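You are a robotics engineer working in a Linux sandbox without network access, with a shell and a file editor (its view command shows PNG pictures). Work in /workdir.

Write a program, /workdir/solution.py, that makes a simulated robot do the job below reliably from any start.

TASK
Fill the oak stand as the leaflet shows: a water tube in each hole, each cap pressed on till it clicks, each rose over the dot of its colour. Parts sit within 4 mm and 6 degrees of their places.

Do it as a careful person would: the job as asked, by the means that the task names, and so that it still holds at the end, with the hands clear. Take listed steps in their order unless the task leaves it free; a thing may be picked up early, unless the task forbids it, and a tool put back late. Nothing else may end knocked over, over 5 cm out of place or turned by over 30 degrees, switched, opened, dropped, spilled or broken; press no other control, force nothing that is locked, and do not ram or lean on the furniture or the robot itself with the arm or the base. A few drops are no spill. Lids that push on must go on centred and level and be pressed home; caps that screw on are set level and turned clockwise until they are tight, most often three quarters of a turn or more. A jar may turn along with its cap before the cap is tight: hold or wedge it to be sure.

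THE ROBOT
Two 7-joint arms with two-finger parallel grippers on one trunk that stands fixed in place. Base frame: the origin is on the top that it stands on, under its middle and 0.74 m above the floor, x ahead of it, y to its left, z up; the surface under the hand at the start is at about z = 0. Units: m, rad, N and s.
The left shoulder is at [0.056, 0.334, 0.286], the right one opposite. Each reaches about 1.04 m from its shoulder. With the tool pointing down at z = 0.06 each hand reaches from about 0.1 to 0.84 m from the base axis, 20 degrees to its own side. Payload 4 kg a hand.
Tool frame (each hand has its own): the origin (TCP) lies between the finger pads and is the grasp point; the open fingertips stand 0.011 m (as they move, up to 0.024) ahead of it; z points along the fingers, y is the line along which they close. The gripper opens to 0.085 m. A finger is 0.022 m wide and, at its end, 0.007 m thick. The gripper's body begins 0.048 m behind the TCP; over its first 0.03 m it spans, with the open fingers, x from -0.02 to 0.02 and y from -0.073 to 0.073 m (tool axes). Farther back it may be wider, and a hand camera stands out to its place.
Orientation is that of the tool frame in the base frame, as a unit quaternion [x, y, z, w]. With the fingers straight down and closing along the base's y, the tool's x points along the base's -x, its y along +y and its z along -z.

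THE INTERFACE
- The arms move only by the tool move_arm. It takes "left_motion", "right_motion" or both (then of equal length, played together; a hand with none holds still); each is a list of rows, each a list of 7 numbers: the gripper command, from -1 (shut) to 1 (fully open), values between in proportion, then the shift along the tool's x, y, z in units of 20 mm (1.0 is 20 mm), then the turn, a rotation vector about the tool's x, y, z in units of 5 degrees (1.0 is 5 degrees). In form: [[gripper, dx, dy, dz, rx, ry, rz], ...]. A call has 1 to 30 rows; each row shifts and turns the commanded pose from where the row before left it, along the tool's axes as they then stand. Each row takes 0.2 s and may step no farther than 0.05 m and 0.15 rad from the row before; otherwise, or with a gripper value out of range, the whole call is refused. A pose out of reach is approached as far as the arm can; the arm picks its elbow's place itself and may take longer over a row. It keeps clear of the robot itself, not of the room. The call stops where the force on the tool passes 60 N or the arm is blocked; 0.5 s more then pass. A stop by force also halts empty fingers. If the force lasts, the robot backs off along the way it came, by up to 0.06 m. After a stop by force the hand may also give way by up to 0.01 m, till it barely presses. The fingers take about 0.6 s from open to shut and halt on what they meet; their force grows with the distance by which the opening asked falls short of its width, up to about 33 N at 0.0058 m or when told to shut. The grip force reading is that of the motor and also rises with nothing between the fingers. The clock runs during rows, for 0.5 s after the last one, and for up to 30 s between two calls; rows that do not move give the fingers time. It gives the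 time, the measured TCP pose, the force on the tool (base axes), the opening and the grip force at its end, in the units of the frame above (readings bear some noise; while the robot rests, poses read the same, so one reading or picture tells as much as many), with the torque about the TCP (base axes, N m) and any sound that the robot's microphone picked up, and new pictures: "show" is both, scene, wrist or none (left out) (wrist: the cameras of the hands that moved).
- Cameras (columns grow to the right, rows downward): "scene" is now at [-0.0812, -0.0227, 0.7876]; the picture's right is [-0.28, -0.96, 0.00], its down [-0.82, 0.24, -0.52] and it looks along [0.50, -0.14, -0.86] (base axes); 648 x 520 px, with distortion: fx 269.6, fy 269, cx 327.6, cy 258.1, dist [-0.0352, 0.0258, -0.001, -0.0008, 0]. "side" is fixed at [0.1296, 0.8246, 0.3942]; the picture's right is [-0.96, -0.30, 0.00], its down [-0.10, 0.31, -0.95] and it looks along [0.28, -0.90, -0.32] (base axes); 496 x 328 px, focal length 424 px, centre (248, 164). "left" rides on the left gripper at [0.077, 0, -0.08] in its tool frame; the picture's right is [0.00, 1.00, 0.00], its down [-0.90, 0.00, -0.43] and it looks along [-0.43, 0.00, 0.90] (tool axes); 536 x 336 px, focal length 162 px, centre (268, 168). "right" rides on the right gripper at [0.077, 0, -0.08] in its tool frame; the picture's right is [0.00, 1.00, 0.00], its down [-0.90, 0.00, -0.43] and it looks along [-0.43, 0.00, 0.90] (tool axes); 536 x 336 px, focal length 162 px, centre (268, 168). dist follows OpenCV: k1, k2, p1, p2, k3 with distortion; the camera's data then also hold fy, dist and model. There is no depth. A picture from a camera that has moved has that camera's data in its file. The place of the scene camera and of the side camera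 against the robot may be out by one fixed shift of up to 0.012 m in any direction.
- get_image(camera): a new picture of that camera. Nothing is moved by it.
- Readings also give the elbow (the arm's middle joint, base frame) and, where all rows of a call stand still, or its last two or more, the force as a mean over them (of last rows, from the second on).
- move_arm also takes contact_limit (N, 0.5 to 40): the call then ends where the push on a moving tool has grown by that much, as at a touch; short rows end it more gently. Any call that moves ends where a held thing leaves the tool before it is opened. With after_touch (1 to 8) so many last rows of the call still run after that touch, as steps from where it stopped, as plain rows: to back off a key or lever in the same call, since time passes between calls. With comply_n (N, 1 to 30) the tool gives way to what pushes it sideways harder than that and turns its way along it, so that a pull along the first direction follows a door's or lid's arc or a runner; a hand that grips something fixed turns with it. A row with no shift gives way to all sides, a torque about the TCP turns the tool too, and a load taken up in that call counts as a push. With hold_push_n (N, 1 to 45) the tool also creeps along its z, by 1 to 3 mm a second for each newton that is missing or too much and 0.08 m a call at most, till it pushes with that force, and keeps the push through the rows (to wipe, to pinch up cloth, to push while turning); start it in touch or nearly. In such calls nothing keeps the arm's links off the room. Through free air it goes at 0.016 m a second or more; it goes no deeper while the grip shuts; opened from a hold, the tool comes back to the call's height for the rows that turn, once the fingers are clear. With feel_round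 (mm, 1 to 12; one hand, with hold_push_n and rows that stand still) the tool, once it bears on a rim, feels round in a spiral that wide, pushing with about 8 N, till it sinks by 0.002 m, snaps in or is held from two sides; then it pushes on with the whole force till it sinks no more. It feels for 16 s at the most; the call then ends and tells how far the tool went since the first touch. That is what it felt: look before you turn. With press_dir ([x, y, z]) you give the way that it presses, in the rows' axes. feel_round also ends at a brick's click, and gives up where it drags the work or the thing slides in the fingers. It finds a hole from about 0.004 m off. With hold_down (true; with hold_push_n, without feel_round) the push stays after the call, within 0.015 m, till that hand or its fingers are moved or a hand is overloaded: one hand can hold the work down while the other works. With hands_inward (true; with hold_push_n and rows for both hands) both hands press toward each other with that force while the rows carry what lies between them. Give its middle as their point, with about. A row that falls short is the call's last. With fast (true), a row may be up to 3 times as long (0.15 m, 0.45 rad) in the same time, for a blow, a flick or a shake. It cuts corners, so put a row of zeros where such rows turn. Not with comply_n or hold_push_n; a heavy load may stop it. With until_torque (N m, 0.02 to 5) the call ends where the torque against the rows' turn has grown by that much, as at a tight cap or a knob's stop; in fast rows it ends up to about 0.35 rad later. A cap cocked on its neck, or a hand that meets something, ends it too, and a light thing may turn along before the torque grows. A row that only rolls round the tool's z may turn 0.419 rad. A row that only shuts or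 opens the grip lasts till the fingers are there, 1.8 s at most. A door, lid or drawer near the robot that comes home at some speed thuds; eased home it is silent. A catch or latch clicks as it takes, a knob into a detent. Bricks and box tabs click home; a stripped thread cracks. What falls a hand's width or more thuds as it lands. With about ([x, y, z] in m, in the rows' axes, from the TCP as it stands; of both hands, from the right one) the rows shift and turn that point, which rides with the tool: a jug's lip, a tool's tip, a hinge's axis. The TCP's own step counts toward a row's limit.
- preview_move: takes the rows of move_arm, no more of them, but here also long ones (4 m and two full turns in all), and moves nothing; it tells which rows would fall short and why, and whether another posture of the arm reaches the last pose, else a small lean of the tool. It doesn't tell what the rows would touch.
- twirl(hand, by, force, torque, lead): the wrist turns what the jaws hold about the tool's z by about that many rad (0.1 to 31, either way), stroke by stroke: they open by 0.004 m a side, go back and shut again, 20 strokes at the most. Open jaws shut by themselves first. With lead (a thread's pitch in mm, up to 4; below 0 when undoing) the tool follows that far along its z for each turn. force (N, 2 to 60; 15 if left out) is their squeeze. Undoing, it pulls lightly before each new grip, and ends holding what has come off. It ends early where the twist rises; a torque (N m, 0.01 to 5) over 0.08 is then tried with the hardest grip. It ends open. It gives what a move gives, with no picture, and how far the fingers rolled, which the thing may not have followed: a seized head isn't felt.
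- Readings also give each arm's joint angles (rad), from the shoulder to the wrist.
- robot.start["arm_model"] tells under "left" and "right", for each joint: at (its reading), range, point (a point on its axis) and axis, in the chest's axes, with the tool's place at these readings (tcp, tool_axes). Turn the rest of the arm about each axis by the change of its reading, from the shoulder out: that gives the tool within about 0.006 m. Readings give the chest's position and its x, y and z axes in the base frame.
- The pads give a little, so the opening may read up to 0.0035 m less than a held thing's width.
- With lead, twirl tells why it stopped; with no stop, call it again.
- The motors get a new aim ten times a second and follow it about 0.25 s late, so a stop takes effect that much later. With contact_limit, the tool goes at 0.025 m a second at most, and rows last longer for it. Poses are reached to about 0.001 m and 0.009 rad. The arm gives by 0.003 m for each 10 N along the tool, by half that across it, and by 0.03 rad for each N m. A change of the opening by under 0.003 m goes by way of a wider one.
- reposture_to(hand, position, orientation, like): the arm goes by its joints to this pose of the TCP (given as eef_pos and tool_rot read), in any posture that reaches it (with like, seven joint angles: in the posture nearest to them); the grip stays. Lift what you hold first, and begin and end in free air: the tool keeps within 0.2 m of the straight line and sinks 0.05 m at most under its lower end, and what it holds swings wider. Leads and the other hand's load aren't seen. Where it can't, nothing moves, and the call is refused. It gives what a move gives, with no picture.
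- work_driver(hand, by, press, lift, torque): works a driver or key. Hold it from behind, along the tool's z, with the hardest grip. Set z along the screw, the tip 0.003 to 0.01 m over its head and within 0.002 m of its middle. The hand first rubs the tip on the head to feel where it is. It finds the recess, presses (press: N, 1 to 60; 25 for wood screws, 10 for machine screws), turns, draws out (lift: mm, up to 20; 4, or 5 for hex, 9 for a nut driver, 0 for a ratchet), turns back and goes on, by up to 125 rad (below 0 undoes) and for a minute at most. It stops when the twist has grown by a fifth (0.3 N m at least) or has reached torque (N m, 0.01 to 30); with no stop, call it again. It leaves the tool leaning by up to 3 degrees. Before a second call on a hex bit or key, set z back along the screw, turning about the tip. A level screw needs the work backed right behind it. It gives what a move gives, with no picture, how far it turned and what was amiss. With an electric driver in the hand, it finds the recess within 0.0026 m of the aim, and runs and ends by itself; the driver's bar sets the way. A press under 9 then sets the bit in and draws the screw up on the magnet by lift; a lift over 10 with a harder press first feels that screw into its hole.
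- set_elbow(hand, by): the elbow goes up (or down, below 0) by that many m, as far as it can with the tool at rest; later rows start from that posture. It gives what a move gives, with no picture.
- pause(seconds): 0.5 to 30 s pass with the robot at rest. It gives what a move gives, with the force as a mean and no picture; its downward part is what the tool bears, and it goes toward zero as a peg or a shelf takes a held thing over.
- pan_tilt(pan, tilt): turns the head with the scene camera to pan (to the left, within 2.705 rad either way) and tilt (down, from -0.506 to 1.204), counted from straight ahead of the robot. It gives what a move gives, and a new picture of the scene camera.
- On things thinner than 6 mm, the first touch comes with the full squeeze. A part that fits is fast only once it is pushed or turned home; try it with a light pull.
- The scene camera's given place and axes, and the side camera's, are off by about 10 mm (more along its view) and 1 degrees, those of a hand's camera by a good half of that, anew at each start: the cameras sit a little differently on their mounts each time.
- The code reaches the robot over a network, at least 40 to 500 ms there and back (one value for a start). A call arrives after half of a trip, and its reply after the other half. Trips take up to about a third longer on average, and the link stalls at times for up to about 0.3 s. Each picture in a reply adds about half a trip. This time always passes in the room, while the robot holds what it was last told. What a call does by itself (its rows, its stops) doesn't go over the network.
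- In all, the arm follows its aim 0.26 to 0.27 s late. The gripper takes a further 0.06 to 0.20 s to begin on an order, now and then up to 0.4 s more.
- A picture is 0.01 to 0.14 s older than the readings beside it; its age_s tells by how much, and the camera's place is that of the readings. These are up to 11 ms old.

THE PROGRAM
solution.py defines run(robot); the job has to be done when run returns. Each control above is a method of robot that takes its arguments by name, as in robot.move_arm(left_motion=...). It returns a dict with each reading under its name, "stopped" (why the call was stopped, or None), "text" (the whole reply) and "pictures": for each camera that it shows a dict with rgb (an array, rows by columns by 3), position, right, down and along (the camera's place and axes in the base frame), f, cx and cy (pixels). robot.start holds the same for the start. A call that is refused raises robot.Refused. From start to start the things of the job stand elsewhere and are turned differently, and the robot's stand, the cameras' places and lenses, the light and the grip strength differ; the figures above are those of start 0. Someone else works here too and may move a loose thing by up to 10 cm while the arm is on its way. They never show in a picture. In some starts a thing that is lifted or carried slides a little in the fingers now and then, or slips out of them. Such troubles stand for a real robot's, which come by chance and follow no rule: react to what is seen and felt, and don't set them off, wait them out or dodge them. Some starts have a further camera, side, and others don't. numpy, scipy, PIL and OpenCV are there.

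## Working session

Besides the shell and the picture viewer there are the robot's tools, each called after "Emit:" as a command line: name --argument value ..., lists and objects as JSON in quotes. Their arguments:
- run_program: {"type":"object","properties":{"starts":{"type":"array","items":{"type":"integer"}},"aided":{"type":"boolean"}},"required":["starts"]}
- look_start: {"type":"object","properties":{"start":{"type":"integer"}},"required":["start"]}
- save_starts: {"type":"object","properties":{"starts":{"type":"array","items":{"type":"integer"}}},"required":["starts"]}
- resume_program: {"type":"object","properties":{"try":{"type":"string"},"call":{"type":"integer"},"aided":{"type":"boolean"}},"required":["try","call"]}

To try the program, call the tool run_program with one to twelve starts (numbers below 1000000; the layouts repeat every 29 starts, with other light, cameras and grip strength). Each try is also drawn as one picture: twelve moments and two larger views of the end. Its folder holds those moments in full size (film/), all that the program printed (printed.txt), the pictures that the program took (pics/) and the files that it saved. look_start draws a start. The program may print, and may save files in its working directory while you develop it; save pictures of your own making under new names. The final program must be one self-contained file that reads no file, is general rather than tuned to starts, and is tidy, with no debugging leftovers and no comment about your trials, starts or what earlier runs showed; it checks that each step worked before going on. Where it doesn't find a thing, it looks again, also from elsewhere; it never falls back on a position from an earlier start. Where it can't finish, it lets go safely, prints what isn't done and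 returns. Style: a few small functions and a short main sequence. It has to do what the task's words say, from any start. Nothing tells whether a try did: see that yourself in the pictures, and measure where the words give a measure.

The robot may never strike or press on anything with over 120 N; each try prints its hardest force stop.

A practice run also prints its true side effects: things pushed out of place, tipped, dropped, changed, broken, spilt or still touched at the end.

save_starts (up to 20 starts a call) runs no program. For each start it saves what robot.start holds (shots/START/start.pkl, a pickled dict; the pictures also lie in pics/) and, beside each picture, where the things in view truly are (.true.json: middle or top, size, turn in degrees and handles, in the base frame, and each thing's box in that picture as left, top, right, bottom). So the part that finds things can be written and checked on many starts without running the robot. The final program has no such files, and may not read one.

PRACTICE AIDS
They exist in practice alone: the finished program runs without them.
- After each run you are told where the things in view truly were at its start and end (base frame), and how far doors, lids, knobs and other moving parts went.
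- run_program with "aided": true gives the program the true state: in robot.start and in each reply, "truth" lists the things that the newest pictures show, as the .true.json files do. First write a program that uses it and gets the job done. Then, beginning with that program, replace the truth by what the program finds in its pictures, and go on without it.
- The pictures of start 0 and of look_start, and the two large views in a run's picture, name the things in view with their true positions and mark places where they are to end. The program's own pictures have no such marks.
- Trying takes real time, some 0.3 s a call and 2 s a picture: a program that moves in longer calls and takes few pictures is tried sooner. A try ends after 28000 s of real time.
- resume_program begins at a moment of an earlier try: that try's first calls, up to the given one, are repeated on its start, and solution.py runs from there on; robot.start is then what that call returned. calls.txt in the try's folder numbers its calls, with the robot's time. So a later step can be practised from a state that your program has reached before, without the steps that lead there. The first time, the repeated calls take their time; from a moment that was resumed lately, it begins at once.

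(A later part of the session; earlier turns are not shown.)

```bash
cd /workdir && wc -l main.py && sed -n 1,420p main.py
```

```text
1126 main.py
"""Fill the rose stand: a water tube in each hole, a cap on each tube, each rose over the dot of its colour."""
from collections import namedtuple
from itertools import product

import cv2
import numpy as np
from scipy import ndimage
from scipy.optimize import least_squares
from scipy.spatial.transform import Rotation

X, Y, Z = np.eye(3)
inv, norm = np.linalg.inv, np.linalg.norm

STAND, PITCH, HOLE_DEPTH = np.array([0.06, 0.36, 0.052]), 0.072, 0.04
FINGER_ROW = 195  # the open fingers fill a hand camera's picture from this row down
HOVER = 0.045  # a carried part is measured this far above where it enters
LEEWAY = 0.008  # the fingers open this much wider to let go than to grip
ROSE_SQUEEZE = 10  # N; twice as much crushes a rose

# A part's frame has its origin at the lower end and z along its axis.
#   profile, bulk: (radius, z) of the outline that is measured, and of all of it
#   marks: (x, y, z, least and most half width of the green there; below zero: distance from any green)
#   lies: (height of the first mark, lean in degrees, z up to which it is covered) of the ways it can lie
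#   grip, depth: z at which it is held, and from there back to the tool's origin
#   opening, tilts: of the fingers before the grip, and of the hand against the axis
#   entry, seat: height over the hole's floor of the opening that takes it, and of its lower end when in place
#   push, beyond: the force that ends the way in, and how far past its seat that aims
#   apart: angle between the two cameras that measure it in the hand
Kind = namedtuple('Kind', 'name profile bulk marks lies grip depth opening tilts entry seat push beyond apart')
TUBE = Kind(name='tube', profile=[(0.007, 0), (0.0085, 0.002), (0.0085, 0.08)], bulk=[(0.0085, 0), (0.0085, 0.08)],
            marks=np.array([(0, 0, z, 0.006, 0.0105) for z in (0.055, 0.007, 0.012, 0.022, 0.032, 0.04, 0.048, 0.063,
                                                               0.07, 0.074)]),
            lies=[(0.06, 0, 0.027), (0.0085, 90, -1)], grip=0.07, depth=0.012, opening=0.04,
            tilts=(0, 15, -15, 30, -30, -45, -60, 60, 90), entry=HOLE_DEPTH, seat=0,
            push=7, beyond=0, apart=100)
CAP = Kind(name='cap', profile=[(0.012, 0), (0.012, 0.012), (0.011, 0.013)], bulk=[(0.012, 0), (0.012, 0.013)],
           marks=np.array([(0, 0, 0.0065, 0.007, 0.014)] * 3
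                          + [(0.028 * np.cos(a), 0.028 * np.sin(a), 0.0065, -1, -0.002) for a in np.arange(8) * np.pi / 4]),
           lies=[(0.008, 0, -1), (0.037, 0, -1), (0.06, 0, -1)], grip=0.0065, depth=0.016, opening=0.04,
           tilts=(0, 7, -7, 15, -15, 30, -30, 45, -45, 60), entry=0.08, seat=0.071,
           push=3, beyond=0.006, apart=155)
ROSE = Kind(name='rose', profile=[(0.0015, 0), (0.0027, 0.002), (0.0027, 0.1)],
            bulk=[(0.004, 0), (0.018, 0.11), (0.018, 0.19)],
            marks=np.array([(0, 0, z, 0.0003, 0.0045) for z in (0.05, 0.004, 0.012, 0.025, 0.037, 0.062, 0.075, 0.087)]
                           + [(0, 0, z, 0.001, 1) for z in (0.12, 0.14)]
                           + [(0, 0, z, -1, -0.003) for z in (-0.007, -0.012, 0.175)]
                           + [(0, y, z, -1, -0.003) for y in (-0.011, 0.011) for z in (0.02, 0.035)]),
            lies=[(0.029, 93.5, -1), (0.01, 84, -1)], grip=0.168, depth=0.011, opening=0.052,
            tilts=(-90, -105, -75), entry=0.084, seat=0.002,
            push=3, beyond=-0.003, apart=90)
ASKEW_CAP = CAP._replace(tilts=(-30, -45, 45, 60, -60))
STEPS = (TUBE, CAP, ROSE)


class Setback(Exception):
    """A step did not work out."""


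# ---------------------------------------------------------------- geometry

def unit(v):
    return v / norm(v, axis=-1, keepdims=True)


def pose(position=(0, 0, 0), turn=(0, 0, 0)):
    T = np.eye(4)
    T[:3, :3], T[:3, 3] = Rotation.from_rotvec(turn).as_matrix(), position
    return T


def turn_of(T):
    return Rotation.from_matrix(T[:3, :3]).as_rotvec()


def put(T, points):
    return np.asarray(points) @ T[:3, :3].T + T[:3, 3]


def heading(degrees):
    return np.array([np.cos(np.radians(degrees)), np.sin(np.radians(degrees)), 0])


def bearing(v):
    return np.degrees(np.arctan2(v[1], v[0]))


def wrap(degrees):
    return (degrees + 180) % 360 - 180


def angle(a, b):
    return np.degrees(np.arccos(np.clip(unit(a) @ unit(b), -1, 1)))


def axis_pose(foot, axis):
    """A frame with z along the axis and y level."""
    return pose(foot, Z * np.radians(bearing(axis))) @ pose(turn=Y * np.radians(angle(axis, Z)))


def hand_pose(position, yaw=0., tilt=0.):
    """Fingers down, camera towards the robot at yaw 0; a positive tilt points the fingers to the camera's side."""
    return pose(position, Z * np.radians(yaw)) @ pose(turn=Y * np.radians(180 + tilt))


def swing_and_roll(A, B):
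    """The turn that brings A's z onto B's, and the roll about z that is then left."""
    swing = Rotation.align_vectors([B[:3, 2]], [A[:3, 2]])[0].as_rotvec()
    return swing, turn_of(inv(pose(turn=swing) @ A) @ B)[2]


def aligned(part, target):
    """The part moved onto the target's origin and axis, with no roll."""
    return target @ pose(turn=-Z * swing_and_roll(part, target)[1])


def between(A, B, step=0.045, long_way=False, bow=0.):
    """Poses along the line from A to B, bowed forward by so much, rolling the short or the long way round."""
    swing, roll = swing_and_roll(A, B)
    roll -= long_way * np.copysign(2 * np.pi, roll)
    shift = B[:3, 3] - A[:3, 3]
    count = int(max((norm(shift) + np.pi * bow) / step, np.hypot(norm(swing), roll) / 0.14)) + 1
    return [pose(A[:3, 3] + shift * s + X * bow * np.sin(np.pi * s), swing * s) @ pose(-A[:3, 3]) @ A
            @ pose(turn=Z * roll * s) for s in np.arange(1, count + 1) / count]


def middle(kind, part):
    return put(part, Z * kind.bulk[-1][1] / 2)


def end_for_end(kind, part):
    return part @ pose(Z * kind.bulk[-1][1], Y * np.pi)


def corners(size):
    return np.array(list(product((-0.5, 0.5), repeat=3))) * size


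def lathe(profile):
    return np.array([radius * heading(a) + height * Z for radius, height in profile for a in range(0, 360, 10)])


def box_round(kind, part, margin=0.):
    radius, length = np.max(kind.bulk, axis=0) + margin
    return part @ pose(Z * length / 2), (2 * radius, 2 * radius, length)


def box_distance(boxes, points):
    """Distance from each point to the nearest of the boxes (pose, size); below zero inside."""
    out = np.full(np.shape(points)[:-1], np.inf)
    for T, size in boxes:
        beyond = abs(put(inv(T), points)) - np.divide(size, 2)
        out = np.minimum(out, norm(np.maximum(beyond, 0), axis=-1) + np.minimum(beyond.max(-1), 0))
    return out


def hidden(boxes, eye, points):
    """For each point, whether one of the boxes stands between it and the eye."""
    out = np.zeros(np.shape(points)[:-1], bool)
    for T, size in boxes:
        start = put(inv(T), eye)
        rays = put(inv(T), points) - start + 1e-12
        ends = np.array([(np.multiply(size, side) - start) / rays for side in (-0.5, 0.5)])
        near, far = ends.min(0).max(-1), ends.max(0).min(-1)
        out |= (near < np.minimum(far, 1)) & (far > 0)
    return out


def ground(z, step):
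    x, y = np.meshgrid(np.arange(-0.05, 0.8, step), np.arange(-0.7, 0.65, step), indexing='ij')
    return np.dstack([x, y, np.full_like(x, z)])


# ---------------------------------------------------------------- pictures

class Camera:
    """A camera's place on its carrier, the error found in that and its colour cast."""

    def __init__(self, picture, carrier=np.eye(4)):
        axes = np.column_stack([picture['right'], picture['down'], picture['along']])
        self.given = self.mount = inv(carrier) @ pose(picture['position'], Rotation.from_matrix(axes).as_rotvec())
        flat = picture['rgb'].reshape(-1, 3).astype(float)
        grey = flat[(flat.min(1) > 50) & (flat.max(1) < 220) & (np.ptp(flat, axis=1) < 0.22 * flat.max(1))]
        self.tint = np.median(grey / grey.mean(1, keepdims=True), axis=0)


class View:
    """One picture, with the colour channels that set the things off."""

    def __init__(self, picture, camera, carrier=np.eye(4), hands=()):
        self.camera, self.carrier, self.hands = camera, carrier, hands
        self.f, self.centre = picture['f'], np.array([picture['cx'], picture['cy']]) - 0.5
        self.rgb = r, g, b = (picture['rgb'] / camera.tint).astype(np.float32).transpose(2, 0, 1)
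        self.light, self.green, self.wood = (r + g + b) / 3, g - (r + b) / 2, r - b
        mask = (g > r) & (cv2.GaussianBlur(g - b - 0.1 * self.light, (3, 3), 0) > 3)
        gaps, _ = ndimage.label(~mask)
        mask |= np.bincount(gaps.ravel())[gaps] < 120
        self.inset = ndimage.distance_transform_edt(mask) - ndimage.distance_transform_edt(~mask) + 0.5 - mask
        self.unclaimed = np.ones_like(self.light)

    @property
    def pose(self):
        return self.carrier @ self.camera.mount

    def depth(self, points):
        return put(inv(self.pose), points)[..., 2]

    def project(self, points):
        p = put(inv(self.pose), points)
        return p[..., :2] / np.maximum(p[..., 2:], 1e-3) * self.f + self.centre

    def at(self, channel, points):
        return sample(channel, self.project(points))

    def sees(self, points):
        inside = (abs(self.project(points) - self.centre) < self.centre - 3).all(-1)
        return inside & ~hidden(self.hands, self.pose[:3, 3], points)

    def claim(self, points):
        """Marks the pixels of a convex body as accounted for."""
        cv2.fillConvexPoly(self.unclaimed, cv2.convexHull(np.rint(self.project(points)).astype(np.int32)), 0)

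    def colour(self, points):
        return np.median([self.at(channel, points) for channel in self.rgb], axis=1)


def sample(channel, pixels):
    return ndimage.map_coordinates(channel, np.moveaxis(pixels[..., ::-1], -1, 0), order=1, cval=np.nan)


def hue(colour):
    """A colour's direction away from grey; short for a pale one."""
    chroma = colour / colour.sum() - 1 / 3
    return chroma / max(norm(chroma), 0.12)


def outline(view, points):
    """Weights that mix a convex body's points into points along its outline, and the outward normals there."""
    pixels = view.project(points)
    order = cv2.convexHull(pixels.astype(np.float32), returnPoints=False)[:, 0]
    order = np.append(order, order[0])
    sides = np.diff(pixels[order], axis=0)
    run = np.append(0, np.cumsum(norm(sides, axis=1)))
    spots = np.linspace(0, run[-1], int(np.clip(run[-1] / 1.5, 24, 500)), endpoint=False) + 1e-3
    k = np.searchsorted(run, spots) - 1
    share = (spots - run[k]) / (run[k + 1] - run[k])
    mix, rows = np.zeros((len(k), len(points))), np.arange(len(k))
    mix[rows, order[k]], mix[rows, order[k + 1]] = 1 - share, share
    return mix, unit(sides[k][:, ::-1] * [1, -1])


def edges(channel, pixels, normals, reach):
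    """Where the channel falls most steeply along each normal, and by how much."""
    t = np.arange(-reach - 1.5, reach + 1.51, 0.25)
    along = normals[:, ::-1] * [1, -1]
    profile = np.mean([sample(channel, (pixels + s * along)[:, None] + t[:, None] * normals[:, None])
                       for s in (-1, 0, 1)], axis=0)
    fall, t = np.nan_to_num(profile[:, :-8] - profile[:, 8:]), t[4:-4]
    k = (fall * (1 - 0.3 * (t / reach) ** 2))[:, 2:-2].argmax(1) + 2
    peak = fall[np.arange(len(k)), k]
    weight = np.clip(fall - peak[:, None] / 2, 0, None) * (abs(t - t[k][:, None]) <= 2) + 1e-9
    shift = weight @ t / weight.sum(1)
    return pixels + shift[:, None] * normals, peak * (abs(shift) < reach) * np.isfinite(profile).all(1)


def fit(shape, start, views, slack, shown=(-1, 1), first_try=np.zeros(6), channel='green', reaches=(4, 3, 2, 2),
        contrast=4, cameras=()):
    """The pose near start at which a convex shape's outline follows the edges in the views.

    slack is how far it may shift and turn in its own axes, shown the span of its z that is not covered. The errors
    of the cameras listed are found along with it. Also gives for each view the share of the outline that was met.
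    """
    slack = np.concatenate([slack, [0.3], *[[0.007] * 3 + [0.012] * 3 for _ in cameras]])
    free, change = slack > 0, np.zeros(len(slack))

    def placed(x):
        change[free] = x * slack[free]
        for camera, error in zip(cameras, change[7:].reshape(-1, 6)):
            camera.mount = camera.given @ pose(error[:3], error[3:])
        return start @ pose(change[:3], change[3:6])

    def misses(x):
        T, swell = placed(x), change[6]
        return [((view.project(put(T, points)) - found) * normals).sum(1) + swell
                for view, points, normals, found, _ in seen]

    x = np.append(first_try, change[6:])[free] / slack[free]
    for reach in reaches:
        T, seen = placed(x), []
        for view in views:
            mix, normals = outline(view, put(T, shape))
            points = mix @ shape
            found, fall = edges(getattr(view, channel), view.project(put(T, points)), normals, reach)
            wanted = (points[:, 2] > shown[0]) & (points[:, 2] < shown[1]) & view.sees(put(T, points))
            good = wanted & (fall > contrast) & (view.depth(put(T, shape)).min() > 0.01)
            seen.append((view, points[good], normals[good], found[good], max(wanted.sum(), 12)))
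        x = least_squares(lambda x: np.concatenate(misses(x) + [x / 2]), x, loss='cauchy', f_scale=reach / 5,
                          max_nfev=12).x
    return placed(x), np.array([np.sum(abs(miss) < 1) / item[-1] for miss, item in zip(misses(x), seen)])


def likeness(marks, turns, feet, views, tolerance=0.004):
    """For each view and pose, how well the green in the picture is as wide as the marks ask, from 0 to 1."""
    points = np.einsum('nij,mj->nmi', turns, marks[:, :3]) + feet[:, None]
    scores = []
    for view in views:
        inset = view.at(view.inset, points) * view.depth(points) / view.f
        miss = np.maximum(marks[:, 3] - inset, inset - marks[:, 4]) / tolerance
        scores.append(1 - np.nan_to_num(np.clip(miss, 0, 1), nan=1).mean(1))
    return np.array(scores)


def search(marks, start, views, spread):
    """The shift and turn of start in its own axes, of about spread at most, that suits the marks best."""
    random, mean, width = np.random.default_rng(0), np.zeros(6), np.array(spread)
    seen = [(view, marks[view.sees(put(start, marks[:, :3]))]) for view in views]
    for tolerance in (0.02, 0.012, 0.008, 0.006, 0.004, 0.004):
        x = mean + width * random.standard_normal((2000, 6))
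        turns, feet = start[:3, :3] @ Rotation.from_rotvec(x[:, 3:]).as_matrix(), put(start, x[:, :3])
        score = sum(likeness(some, turns, feet, [view], tolerance)[0] * len(some) for view, some in seen if len(some))
        best = x[np.argsort(0.06 * norm(x / np.maximum(spread, 1e-6), axis=1) ** 2 - score)[:60]]
        mean, width = best.mean(0), 1.3 * best.std(0)
    return mean


def measure(kind, guess, views, slack, pivot, shown=(-1, 1)):
    """A part's pose, allowed slack about the point of its axis at pivot, and how well each view bears it out."""
    start, shape = guess @ pose(Z * pivot), lathe(kind.profile) - Z * pivot
    marks = kind.marks[kind.marks[:, 2] > shown[0]] - [0, 0, pivot, 0, 0]
    rough = search(marks, start, views, slack)
    tries = [(rough, (4, 3, 2, 2)), (rough * (kind is ROSE), (7, 4, 3, 2, 2))]
    found, shares = max((fit(shape, start, views, slack, np.subtract(shown, pivot), first, reaches=reaches)
                         for first, reaches in tries), key=lambda result: result[1].sum())
    return found @ pose(-Z * pivot), shares


# ---------------------------------------------------------------- finding things

def spot_stand(view, near=None):
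    """The top of the stand, from its row of five dark holes in wood, and how well that fits."""
    step, yaws = 0.002, np.arange(-30, 31)
    grid = ground(STAND[2], step)
    light = np.log(view.at(view.light, grid) + 10)
    radius = np.hypot(*np.mgrid[-12:13, -12:13]) * step
    disc, ring = radius < 0.007, (radius > 0.014) & (radius < 0.022)

    def mean(image, kernel):
        return cv2.filter2D(np.nan_to_num(image.astype(float)), -1, kernel / kernel.sum())

    holes = np.clip(mean(light, ring) - mean(light, disc), 0, 0.8) * (mean(woodiness(view, grid) > 0.1, ring) > 0.9)
    holes = cv2.dilate(holes, np.ones((3, 3))) + 0.3 * holes
    totals = np.array([sum(np.roll(holes, np.rint(k * PITCH / step * heading(yaw + 90)[:2]).astype(int), (0, 1))
                           for k in range(-2, 3)) for yaw in yaws])
    if near is not None:
        totals *= norm(grid - near[:3, 3], axis=-1) < PITCH / 2
    k, i, j = np.unravel_index(totals.argmax(), totals.shape)
    return pose(grid[i, j], Z * np.radians(yaws[k])), totals.max()


def woodiness(view, grid):
    return np.clip(view.at(view.wood / (view.light + 10), grid), 0, 0.3)


def brightness(view, grid):
    light = np.log(view.at(view.light, grid) + 5)
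    return np.clip(light - np.nanmedian(light[grid[..., 0] < 0.45]), -0.6, 0.6)


def darkness(view, grid):
    dark = np.clip(-brightness(view, grid), 0, 1) * (woodiness(view, grid) < 0.1)
    return np.where(view.at(view.inset, grid) > -1, np.nan, dark * (grid[..., 0] > 0.08))


def spot_box(views, feature, z, size, yaws, open_back=False):
    """The place of the rectangle at height z that stands out most from its border in a feature."""
    step = 0.004
    grid = ground(z, step)
    maps = np.array([np.where(view.project(grid)[..., 1] < FINGER_ROW, feature(view, grid), np.nan) for view in views])
    picture = np.nansum(maps, axis=0) / np.maximum(np.isfinite(maps).sum(0), 1)
    offsets = np.dstack(np.mgrid[-65:66, -65:66]) * step
    scores = []
    for yaw in yaws:
        x, y = offsets @ heading(yaw)[:2], offsets @ heading(yaw + 90)[:2]
        over_x, over_y = abs(x) - size[0] / 2, abs(y) - size[1] / 2
        inside = (over_x < 0) & (over_y < 0)
        borders = [(over_y < 0) & (over_x > 0) & (over_x < 0.02) & ~(open_back & (x > 0)),
                   (over_x < 0) & (over_y > 0) & (over_y < 0.04)]
        scores.append(cv2.filter2D(picture, -1, inside / inside.sum() - sum(b / b.sum() for b in borders) / 2))
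    k, i, j = np.unravel_index(np.argmax(scores), np.shape(scores))
    return pose(grid[i, j] * [1, 1, 0], Z * np.radians(yaws[k]))


def spot_furniture(views):
    """Boxes round the tube block, the stem rest and the leaflet, which leans back from its lower edge."""
    block = spot_box(views, darkness, 0.03, (0.12, 0.16), range(-90, 90, 5))
    rest = spot_box(views, woodiness, 0.006, (0.175, 0.376), range(-90, 90, 3))
    edge = spot_box(views, brightness, 0, (0.02, 0.42), range(-30, 31, 2), True) @ pose(-X * 0.012)
    return [(block, (0.11, 0.156, 0.06)), (rest, (0.18, 0.38, 0.018)),
            (edge @ pose(turn=Y * np.radians(22)) @ pose([0.05, 0, 0.14]), (0.1, 0.43, 0.3))]


def spot_parts(kind, views, count):
    """Rough poses of up to so many parts of a kind, the likeliest first; their pixels are claimed."""
    poses, scores = [], []
    for height, lean, covered in kind.lies:
        marks = kind.marks[kind.marks[:, 2] > covered] - [*kind.marks[0, :3], 0, 0]
        cells = ground(height, 0.0025).reshape(-1, 3)
        cells = cells[likeness(marks[:1], np.eye(3)[None], cells, views).max(0) > 0.7]
        for yaw in range(0, 360, 4 if lean else 360):
            turn = pose(turn=Z * np.radians(yaw)) @ pose(turn=Y * np.radians(lean))
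            score = likeness(marks, turn[None, :3, :3], cells, views)
            good = score.max(0) > 0.85
            poses += [(cell, turn) for cell in cells[good]]
            scores.append(np.clip(score[:, good] - 0.6, 0, 1) ** 2 * (1 - height))
    cells, scores, parts = np.reshape([cell for cell, _ in poses], (-1, 3)), np.hstack(scores), []
    while poses and len(parts) < count:
        scores *= [view.at(view.unclaimed, cells) > 0.5 for view in views]
        totals = np.sort(scores, axis=0)[-4:].sum(0) * (scores.max(0) > 0.055)
        if totals.max() == 0:
            break
        cell, turn = poses[totals.argmax()]
```

```bash
cd /workdir && sed -n 420,800p main.py
```

```text
        cell, turn = poses[totals.argmax()]
        parts.append(pose(cell) @ turn @ pose(-kind.marks[0, :3]))
        claim(kind, parts[-1], views)
        scores[:, norm((cells - cell)[:, :2], axis=1) < 0.016] = 0
    return parts


def claim(kind, part, views):
    for view in views:
        view.claim(put(part, lathe([(radius * 1.5, z) for radius, z in kind.bulk])))


def blossom_hue(rose, views):
    """The colour of a rose's head in the view where it is nearest and clear of the fingers."""
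    head = put(rose, Z * 0.17 + corners(0.012))
    views = [view for view in views if np.isfinite(view.colour(head)).all()]
    best = min(views, default=None, key=lambda view: norm(view.pose[:3, 3] - head.mean(0))
               + (view.colour(head).max() < 80) + (view.project(head)[:, 1].max() > FINGER_ROW) / 4)
    return np.full(3, np.inf) if best is None else hue(best.colour(head))


def dot_hue(hole, views):
    """The colour of the dot on the stand's side under a hole, in the view where it stands out most."""
    dot = hole @ pose([-STAND[0] / 2, 0, 0.018])
    disc, strip = put(dot, corners([0, 0.008, 0.006])), put(dot, corners([0, 0.048, 0.006]))

    def clearness(view):
        height = norm(np.diff(view.project(put(dot, [-0.012 * Z, 0.012 * Z])), axis=0))
        facing = put(inv(dot), view.pose[:3, 3])[0] < 0
        return np.nan_to_num((view.colour(disc).max() - view.colour(strip).max()) * min(height, 6) * facing)

    return hue(max(views, key=clearness).colour(disc))


# ---------------------------------------------------------------- arms

class Arm:
    """One arm: its readings, its room to move and its moves."""

    def __init__(self, cell, side):
        self.cell, self.side, self.sign = cell, side, 1 if side == 'left' else -1
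        self.opening, self.load, self.taken_at = 0.085, [], None  # load: the (kind, pose in the hand) of what it holds
        self.camera = Camera(cell.reply['pictures'][side], self.pose)
        self.shoulder = np.add(cell.reply['chest position'], cell.reply['arm_model'][side]['point'][1])
        self.home = hand_pose([0.35, self.sign * 0.47, 0.35], 180)

    def read(self, name):
        return self.cell.reply[f'{self.side}_{name}']

    @property
    def pose(self):
        return pose(self.read('eef_pos'), Rotation.from_quat(self.read('tool_rot')).as_rotvec())

    @property
    def other(self):
        return self.cell.right if self.side == 'left' else self.cell.left

    def rows(self, path):
        steps = [inv(A) @ B for A, B in zip([self.pose] + path, path)]
        return [[self.opening / 0.0425 - 1, *(S[:3, 3] / 0.02).tolist(), *(np.degrees(turn_of(S)) / 5).tolist()]
                for S in steps]

    def follow(self, path, **options):
        """Plays the path; False if it ended early."""
        rows = self.rows(path)
        for i in range(0, len(rows), 30):
            self.cell.reply = reply = self.cell.robot.move_arm(**{self.side + '_motion': rows[i:i + 30]}, **options)
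            if reply['stopped'] or 'out of reach' in reply['text']:
                return False
        return True

    def go(self, goal, step=0.02, **options):
        return self.follow(between(self.pose, goal, step), **options)

    def shift(self, by, step=0.02, **options):
        return self.go(pose(by) @ self.pose, step, **options)

    def settle(self, point, target):
        """Corrects the tool's place until its point is on the target."""
        for _ in range(3):
            if norm(target - put(self.pose, point)) > 0.0007:
                self.shift(target - put(self.pose, point))

    def set_opening(self, width):
        self.opening = float(width)
        self.follow([self.pose] * 2)

    def look(self):
        self.follow([self.pose], show='wrist')
        return View(self.cell.reply['pictures'][self.side], self.camera, self.pose, self.boxes() + self.other.boxes())

    def boxes(self):
        """The fingers, their links and the palm."""
        half, tip = self.read('opening') / 2, fingertip(self.read('opening'))
        parts = [([0, side * (half + 0.005), tip - 0.025], (0.023, 0.01, 0.052)) for side in (-1, 1)]
        parts += [([0, side * (half + 0.02), -0.04], (0.04, 0.03, 0.05)) for side in (-1, 1)]
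        return [(self.pose @ pose(middle), size) for middle, size in parts + [(-0.12 * Z, (0.07, 0.1, 0.14))]]

    def clearance(self, poses, opening=None, alone=False):
        """For each pose, the gap between the hand with its load and everything known."""
        spheres = hand_spheres(self.opening if opening is None else opening)
        boxes, other = self.cell.boxes(), self.other
        if not alone:
            spheres = np.vstack([spheres] + [load_spheres(*load) for load in self.load])
            boxes += [(other.pose @ pose([0.015, 0, -0.17]), (0.17, 0.14, 0.38))]
            boxes += [box_round(kind, other.pose @ hold) for kind, hold in other.load]
        return (box_distance(boxes, np.array([put(T, spheres[:, :3]) for T in poses])) - spheres[:, 3]).min(1)

    def comfort(self, poses):
        """For each pose, how far the wrist is inside the shell that it can reach, and from its sharpest bend."""
        line = np.array([put(T, -0.31 * Z) for T in poses]) - self.shoulder
        span, along = norm(line, axis=1), unit(line)
        elbow = 0.421 * np.cos(np.arccos(np.clip((span ** 2 + 0.0786) / (0.842 * span), -1, 1)) - [[0], [np.pi / 2]])
        forearm = unit(line - (elbow[0] * along.T + elbow[1] * unit(Z - along * along[:, 2:]).T).T)
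        bend = np.degrees(np.arccos(np.clip((forearm * np.array(poses)[:, :3, 2]).sum(1), -1, 1)))
        return np.min([span - 0.25, 0.72 - span, (125 - bend) * 0.002], axis=0)

    def last_joint(self, goal):
        """About where the last joint would stand at the goal after rolling the short way, in degrees."""
        turned = [bearing(put(T, -0.31 * Z) - self.shoulder) for T in (self.pose, goal)]
        roll = np.degrees(swing_and_roll(self.pose, goal)[1]) + wrap(turned[1] - turned[0])
        return np.degrees(self.read('joint angles')[6]) + self.sign * roll

    def can_follow(self, path):
        every = (len(path) - 1) // 30 + 1
        try:
            reply = self.cell.robot.preview_move(**{self.side + '_motion': self.rows(path[::-every][::-1])})
        except self.cell.robot.Refused:
            return False
        return 'every row is in reach' in reply['text']

    def route(self, goal, then=()):
        """The lowest free path up, across and down to the goal from which the poses in then can be reached."""
        start, previews, joint = self.pose, 0, abs(self.last_joint(goal))
        margin = min(0.012, *self.clearance([start, goal]) - 0.002)
        onward = [T for A, B in zip([goal, *then], then) for T in between(A, B)]
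        lowest = max(min(start[2, 3], goal[2, 3]), 0.13)
        heights = [lowest] + [h for h in (0.17, 0.22, 0.3, 0.38) if h > lowest + 0.02]
        rounds = [joint > 180] + [joint <= 180] * int(abs(joint - 180) < 35)
        for height, long_way in product(heights, rounds):
            ways_up = [[pose(way * max(height - T[2, 3], 0) / way[2]) @ T for way in (Z, -T[:3, 2]) if way[2] > 0.45]
                       for T in (start, goal)]
            paths = (between(start, A) + between(A, B, long_way=long_way, bow=bow) + between(B, goal)
                     for bow, A, B in product((0, 0.06, 0.14), *ways_up))
            path = next((p for p in paths if self.comfort(p).min() > -0.03 and self.clearance(p).min() > margin), None)
            if path and self.can_follow(path + onward):
                return path
            previews += bool(path)
            if previews == 3:
                break

    def visit(self, goals, gap=0.012, then=()):
        """Goes to the first of the goals that is clear and can be reached."""
        for k in np.flatnonzero((self.comfort(goals) > 0) & (self.clearance(goals) > gap))[:16] if len(goals) else ():
            path = self.route(goals[k], then)
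            if path:
                return self.follow(path)
        return False

    def park(self):
        """Takes the hand out of the way, high at its own side, and untwists the arm."""
        easy = np.array([-0.65, 0.2, -0.3, 1.65, 0.05, 1.3, 0.3])
        if not self.go_home():
            self.other.go_home()
            if not self.go_home():
                self.shift(Z * max(self.home[2, 3] - self.pose[2, 3], 0), 0.04)
        if abs(self.read('joint angles') - easy).max() > 0.7 and self.pose[2, 3] > 0.3:
            try:
                self.cell.reply = self.cell.robot.reposture_to(
                    hand=self.side, position=self.home[:3, 3].tolist(), like=easy.tolist(),
                    orientation=Rotation.from_matrix(self.home[:3, :3]).as_quat().tolist())
            except self.cell.robot.Refused:
                pass

    def go_home(self):
        return norm(self.pose[:3, 3] - self.home[:3, 3]) < 0.01 or self.visit([self.home])


def fingertip(opening):
    return 0.024 - 0.013 * (opening / 0.085) ** 2


def hand_spheres(opening):
    """The hand, its camera and the wrist as spheres (x, y, z, radius) in the tool frame."""
    w, tip = opening / 2, fingertip(opening)
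    finger = [(x, w + 0.004, tip - z, 0.005) for x in (-0.007, 0.007) for z in (0.005, 0.018)]
    finger += [(0, w + 0.007, tip - 0.034, 0.012), (0, w + 0.017, tip - 0.051, 0.014), (0, w / 2 + 0.034, -0.054, 0.015),
               (0, w / 5 + 0.047, -0.074, 0.015), (0, w / 2 + 0.008, -0.055, 0.02)]
    trunk = [(0, 0, -z, 0.045) for z in (0.11, 0.15, 0.19, 0.23, 0.27, 0.32)]
    trunk += [(0.077, 0, -0.085, 0.022), (0.055, 0, -0.11, 0.025), (-0.055, 0, -0.17, 0.035)]
    return np.vstack([finger, np.multiply(finger, [1, -1, 1, 1]), trunk])


# ---------------------------------------------------------------- the workplace

class Cell:
    """The robot and what is known about the things in front of it."""

    def __init__(self, robot):
        self.robot, self.reply = robot, robot.start
        self.arms = self.left, self.right = Arm(self, 'left'), Arm(self, 'right')
        picture = robot.start['pictures']['scene']
        self.stand, _ = spot_stand(View(picture, Camera(picture)))
        self.dots, self.furniture = [], []
        self.strength = 33.  # of the hardest grip
        self.loose = []  # (kind, pose, hue) of the parts that lie about
        self.filled = [0] * 5  # how many of the steps are done at each hole

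    def seat(self, kind, hole):
        """Where a part belongs; the holes count from the left."""
        return self.stand @ pose([0, (2 - hole) * PITCH, kind.seat - HOLE_DEPTH])

    def placed(self):
        return [(kind, self.seat(kind, hole)) for hole, count in enumerate(self.filled) for kind in STEPS[:count]]

    def far_corner(self):
        """The corner of the table that a potted plant takes up."""
        return self.stand @ pose([0.4, -0.58, 0.05]), (0.14, 0.17, 0.22)

    def boxes(self):
        table, stand = (pose(-Z / 2), (4, 4, 1)), (self.stand @ pose(-Z * STAND[2] / 2), STAND)
        wall = (pose(self.stand[:3, 3] + X * 0.99), (1, 4, 4))
        robot = [(pose(Z * 0.04), (0.095, 0.095, 0.08)), (pose([-0.04, 0, 0.095]), (0.21, 0.056, 0.045)),
                 (pose(Z * 0.11, -Y * 0.26) @ pose(Z * 0.35), (0.05, 0.05, 0.7))]
        robot += [(pose(arm.shoulder * [1, 1, 0.5]), (0.085, 0.085, 0.4)) for arm in self.arms]
        parts = [box_round(kind, part, 0.008 * (kind is ROSE)) for kind, part in self.placed()]
        parts += [box_round(kind, part) for kind, part, _ in self.loose]
        return [table, stand, wall, self.far_corner()] + robot + self.furniture + parts


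def overviews(cell, closer=0.):
    """Pictures of the whole table from both hands."""
    views = []
    for arm in cell.arms:
        arm.other.park()
        for ahead, aside, height, yaw, tilt in ((0.14, 0.42, 0.25, 70, 20), (0.24, 0.22, 0.3, 25, 0), (0.03, 0.1, 0.24, 0, 25)):
            if arm.visit([hand_pose([cell.stand[0, 3] + ahead + more, arm.sign * (aside + closer), height],
                                    arm.sign * yaw, tilt) for more in (0, 0.04, 0.08)]):
                views.append(arm.look())
    return views


def stand_views(cell):
    """Pictures of the stand from all round, from both hands; the first ones show its dots."""
    views = []
    for arm in cell.arms[::-1]:
        arm.other.park()
        for yaw, height, ahead, asides in ((0, 0.125, -0.03, (0.13, 0.1, 0.07)), (90, 0.13, 0, (0.04, -0.04, -0.1)),
                                           (180, 0.2, -0.02, (0.04, -0.04)), (180, 0.125, 0.02, (0.04, -0.04)),
                                           (270, 0.13, 0, (0.04, -0.04, -0.1))):
            if arm.visit([hand_pose([cell.stand[0, 3] + ahead, arm.sign * aside + (yaw > 0) * cell.stand[1, 3], height],
                                    arm.sign * yaw, tilt) for tilt in (0, -15, 15) for aside in asides]):
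                views.append(arm.look())
        if watch(arm, cell.stand[:3, 3] + arm.sign * PITCH * Y, [arm.sign * 45], 40):
            views.append(arm.look())
    return views


def take_stock(cell, views):
    """Notes the furniture and the loose parts that the views show."""
    cell.furniture, cell.loose = spot_furniture(views), []
    for view in views:
        view.unclaimed[:] = 1
        view.claim(put(cell.furniture[-1][0], corners([0, 0.42, 0.28]) - 0.05 * X + 0.012 * Z))
        view.claim(put(cell.far_corner()[0], corners([0.07, 0.12, 0.17])))
    for kind, part in cell.placed():
        claim(kind, part, views)
    for kind in (TUBE, ROSE, CAP):
        missing = sum(count <= STEPS.index(kind) for count in cell.filled)
        cell.loose += [(kind, part, blossom_hue(part, views) if kind is ROSE else None)
                       for part in spot_parts(kind, views, missing)]


def get_bearings(cell):
    """Finds the stand, the errors of the hands' cameras, the dots' colours and the loose things."""
    wide = overviews(cell)
    cell.stand, _ = max((spot_stand(view, cell.stand) for view in wide), key=lambda found: found[1])
    take_stock(cell, wide)
    views = wide + stand_views(cell)
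    cell.stand, shares = fit(corners(STAND) - Z * STAND[2] / 2, cell.stand, views, (0.02, 0.02, 0, 0, 0, 0.1), (-1e-4, 1),
                             channel='wood', reaches=(12, 8, 5, 3, 2, 2), contrast=12,
                             cameras=[arm.camera for arm in cell.arms])
    if np.median(shares) < 0.5:
        raise Setback('the stand was not found')
    cell.dots = np.array([dot_hue(cell.seat(TUBE, hole), views) for hole in range(5)])
    take_stock(cell, wide)


# ---------------------------------------------------------------- picking up

def grip_pose(kind, part, roll, tilt):
    """The hand round the part, with the fingertips just above what it lies on."""
    hand = part @ hand_pose(Z * kind.grip, roll, tilt) @ pose(-Z * kind.depth)
    tips = put(hand, corners([0.022, kind.opening, 0]) + 0.023 * Z)[:, 2].min()
    return pose(Z * max(put(part, lathe(kind.bulk))[:, 2].min() + 0.003 - tips, 0)) @ hand


def places(arm, kind, hole, hold):
    """(cost, pose over the hole, pose when seated) for each way round that the hand can set the part in."""
    seats = [arm.cell.seat(kind, hole) @ pose(turn=Z * np.radians(yaw)) @ inv(hold) for yaw in range(0, 360, 15)]
    rise = kind.entry - kind.seat + HOVER
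    overs = [pose(Z * rise) @ T for T in seats]
    gap = np.minimum(*(arm.clearance(poses, kind.opening + LEEWAY, True) for poses in (seats, overs)))
    ease = np.minimum(arm.comfort(seats), arm.comfort(overs))
    wanted = heading(-45 if kind is ROSE else 180)
    options = [(angle((T @ arm.camera.mount)[:2, 3] - (T @ hold)[:2, 3], wanted[:2]) / 90
                + max(0.02 - gap[k], 0) * 100 + max(0.05 - ease[k], 0) * 30, overs[k], T)
               for k, T in enumerate(seats) if gap[k] > 0 and ease[k] > 0]
    return sorted(options, key=lambda option: option[0])


def grips(cell, kind, part, hole):
    """(arm, roll, tilt) for each way to take the part from which it can be set in, the best first."""
    options = []
    for arm, tilt in product(cell.arms, kind.tilts):
        onward = places(arm, kind, hole, inv(hand_pose(Z * kind.grip, 0, tilt) @ pose(-Z * kind.depth)))
        rolls = range(0, 360, 15 if part[2, 2] > 0.7 else 5)
        hands = [grip_pose(kind, part, roll, tilt) for roll in rolls]
        gap, ease = arm.clearance(hands, kind.opening, True), arm.comfort(hands)
        for k, hand in enumerate(hands):
            if onward and gap[k] > 0 and ease[k] > 0 and abs(hand[2, 1]) < 0.2 and hand[2, 2] < -0.45:
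                twist = angle(hand[:2, 0], (hand[:3, 3] - arm.shoulder)[:2])
                cost = (angle(hand[:3, 2], -Z) / 20 + max(twist - 135, 0) / 30 + angle(hand[:3, 0], -X) / 300
                        + max(0.015 - box_gap(arm, kind, hand), 0) * 200 + max(0.05 - ease[k], 0) * 30)
                options.append((cost + onward[0][0], arm, rolls[k], tilt))
    return [option[1:] for option in sorted(options, key=lambda option: option[0])]


def box_gap(arm, kind, hand):
    """The gap between the hand and the things beside it, leaving out what the part lies on."""
    spheres = hand_spheres(kind.opening)
    lowest = (put(hand, spheres[:, :3])[:, 2] - spheres[:, 3]).min()
    boxes = [(T, size) for T, size in arm.cell.boxes() if put(T, corners(size))[:, 2].max() > lowest + 0.004]
    return (box_distance(boxes, put(hand, spheres[:, :3])) - spheres[:, 3]).min()


def look_again(kind, part, views):
    """The pose of a loose part from close views; a Setback if it is not there."""
    upright, depth = part[2, 2] > 0.7, len(views) > 1 and kind is not ROSE
    slack = (0.005, 0.005, 0.0015 * depth, 0, 0, 0) if upright else (0.004 * depth, 0.005, 0.008, 0.06, 0.04 * depth, 0)
    shown = (kind.lies[0][2] if upright else -1, 0.095)
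    found, shares = measure(kind, part, views, slack, kind.marks[0, 2], shown)
    if kind is CAP and shares[-1] < 0.8:
        centre = pose(middle(CAP, found) + 0.0055 * Z)
        on_side = [fit(lathe(CAP.profile) - Z * 0.0065, centre @ axis_pose(0, heading(yaw)), views,
                       (0.002, 0.004, 0.004, 0.3, 0, 0)) for yaw in range(0, 180, 30)]
        found, shares = max([(found, shares + 0.1)] + [(T @ pose(-Z * 0.0065), met) for T, met in on_side],
                            key=lambda result: result[1].sum())
    if shares[-1] < 0.55:
        raise Setback(f'the {kind.name} is not where it was seen')
    return found


def hollowness(view, face, inner, solid):
    """How much darker the ring of this radius on an end face is than the solid points (in the face's frame)."""
    return np.median(view.at(view.rgb[1], put(face, solid))) / np.median(view.at(view.rgb[1], put(face, lathe([(inner, 0)]))))


def is_upright(cap, view):
    """A cap's top has a narrow hole, its underside a wide and dark one."""
    return cap[2, 2] > 0.7 and hollowness(view, cap @ pose(Z * 0.013), 0.0068, lathe([(0.0103, 0)])) < 1.5


def open_end_up(cell, tube):
    """Looks at an end of a lying tube; gives its pose with z towards the open end."""
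    for arm in sorted(cell.arms, key=lambda arm: -arm.sign * tube[1, 3]):
        arm.other.park()
        if watch(arm, middle(TUBE, tube), (bearing(tube[:3, 2]), bearing(-tube[:3, 2])), 40, 35):
            view = arm.look()
            tube = look_again(TUBE, tube, [view])
            if put(inv(tube), view.pose[:3, 3])[2] < 0.04:
                tube = end_for_end(TUBE, tube)
            is_open = hollowness(view, tube @ pose(Z * 0.08), 0.004, np.outer(np.arange(-0.06, -0.02, 0.005), Z)) > 1.6
            return tube if is_open else end_for_end(TUBE, tube)
    raise Setback('the lying tube cannot be looked at')


def approach(cell, kind, part, hole):
    """Brings a hand over the part, a little to its side; gives the arm and the roll and tilt of its grip."""
    shift = (middle(kind, part) - put(part, Z * kind.grip)) * [1, 1, 0] + 0.1 * Z
    for arm, roll, tilt in grips(cell, kind, part, hole)[:20]:
```

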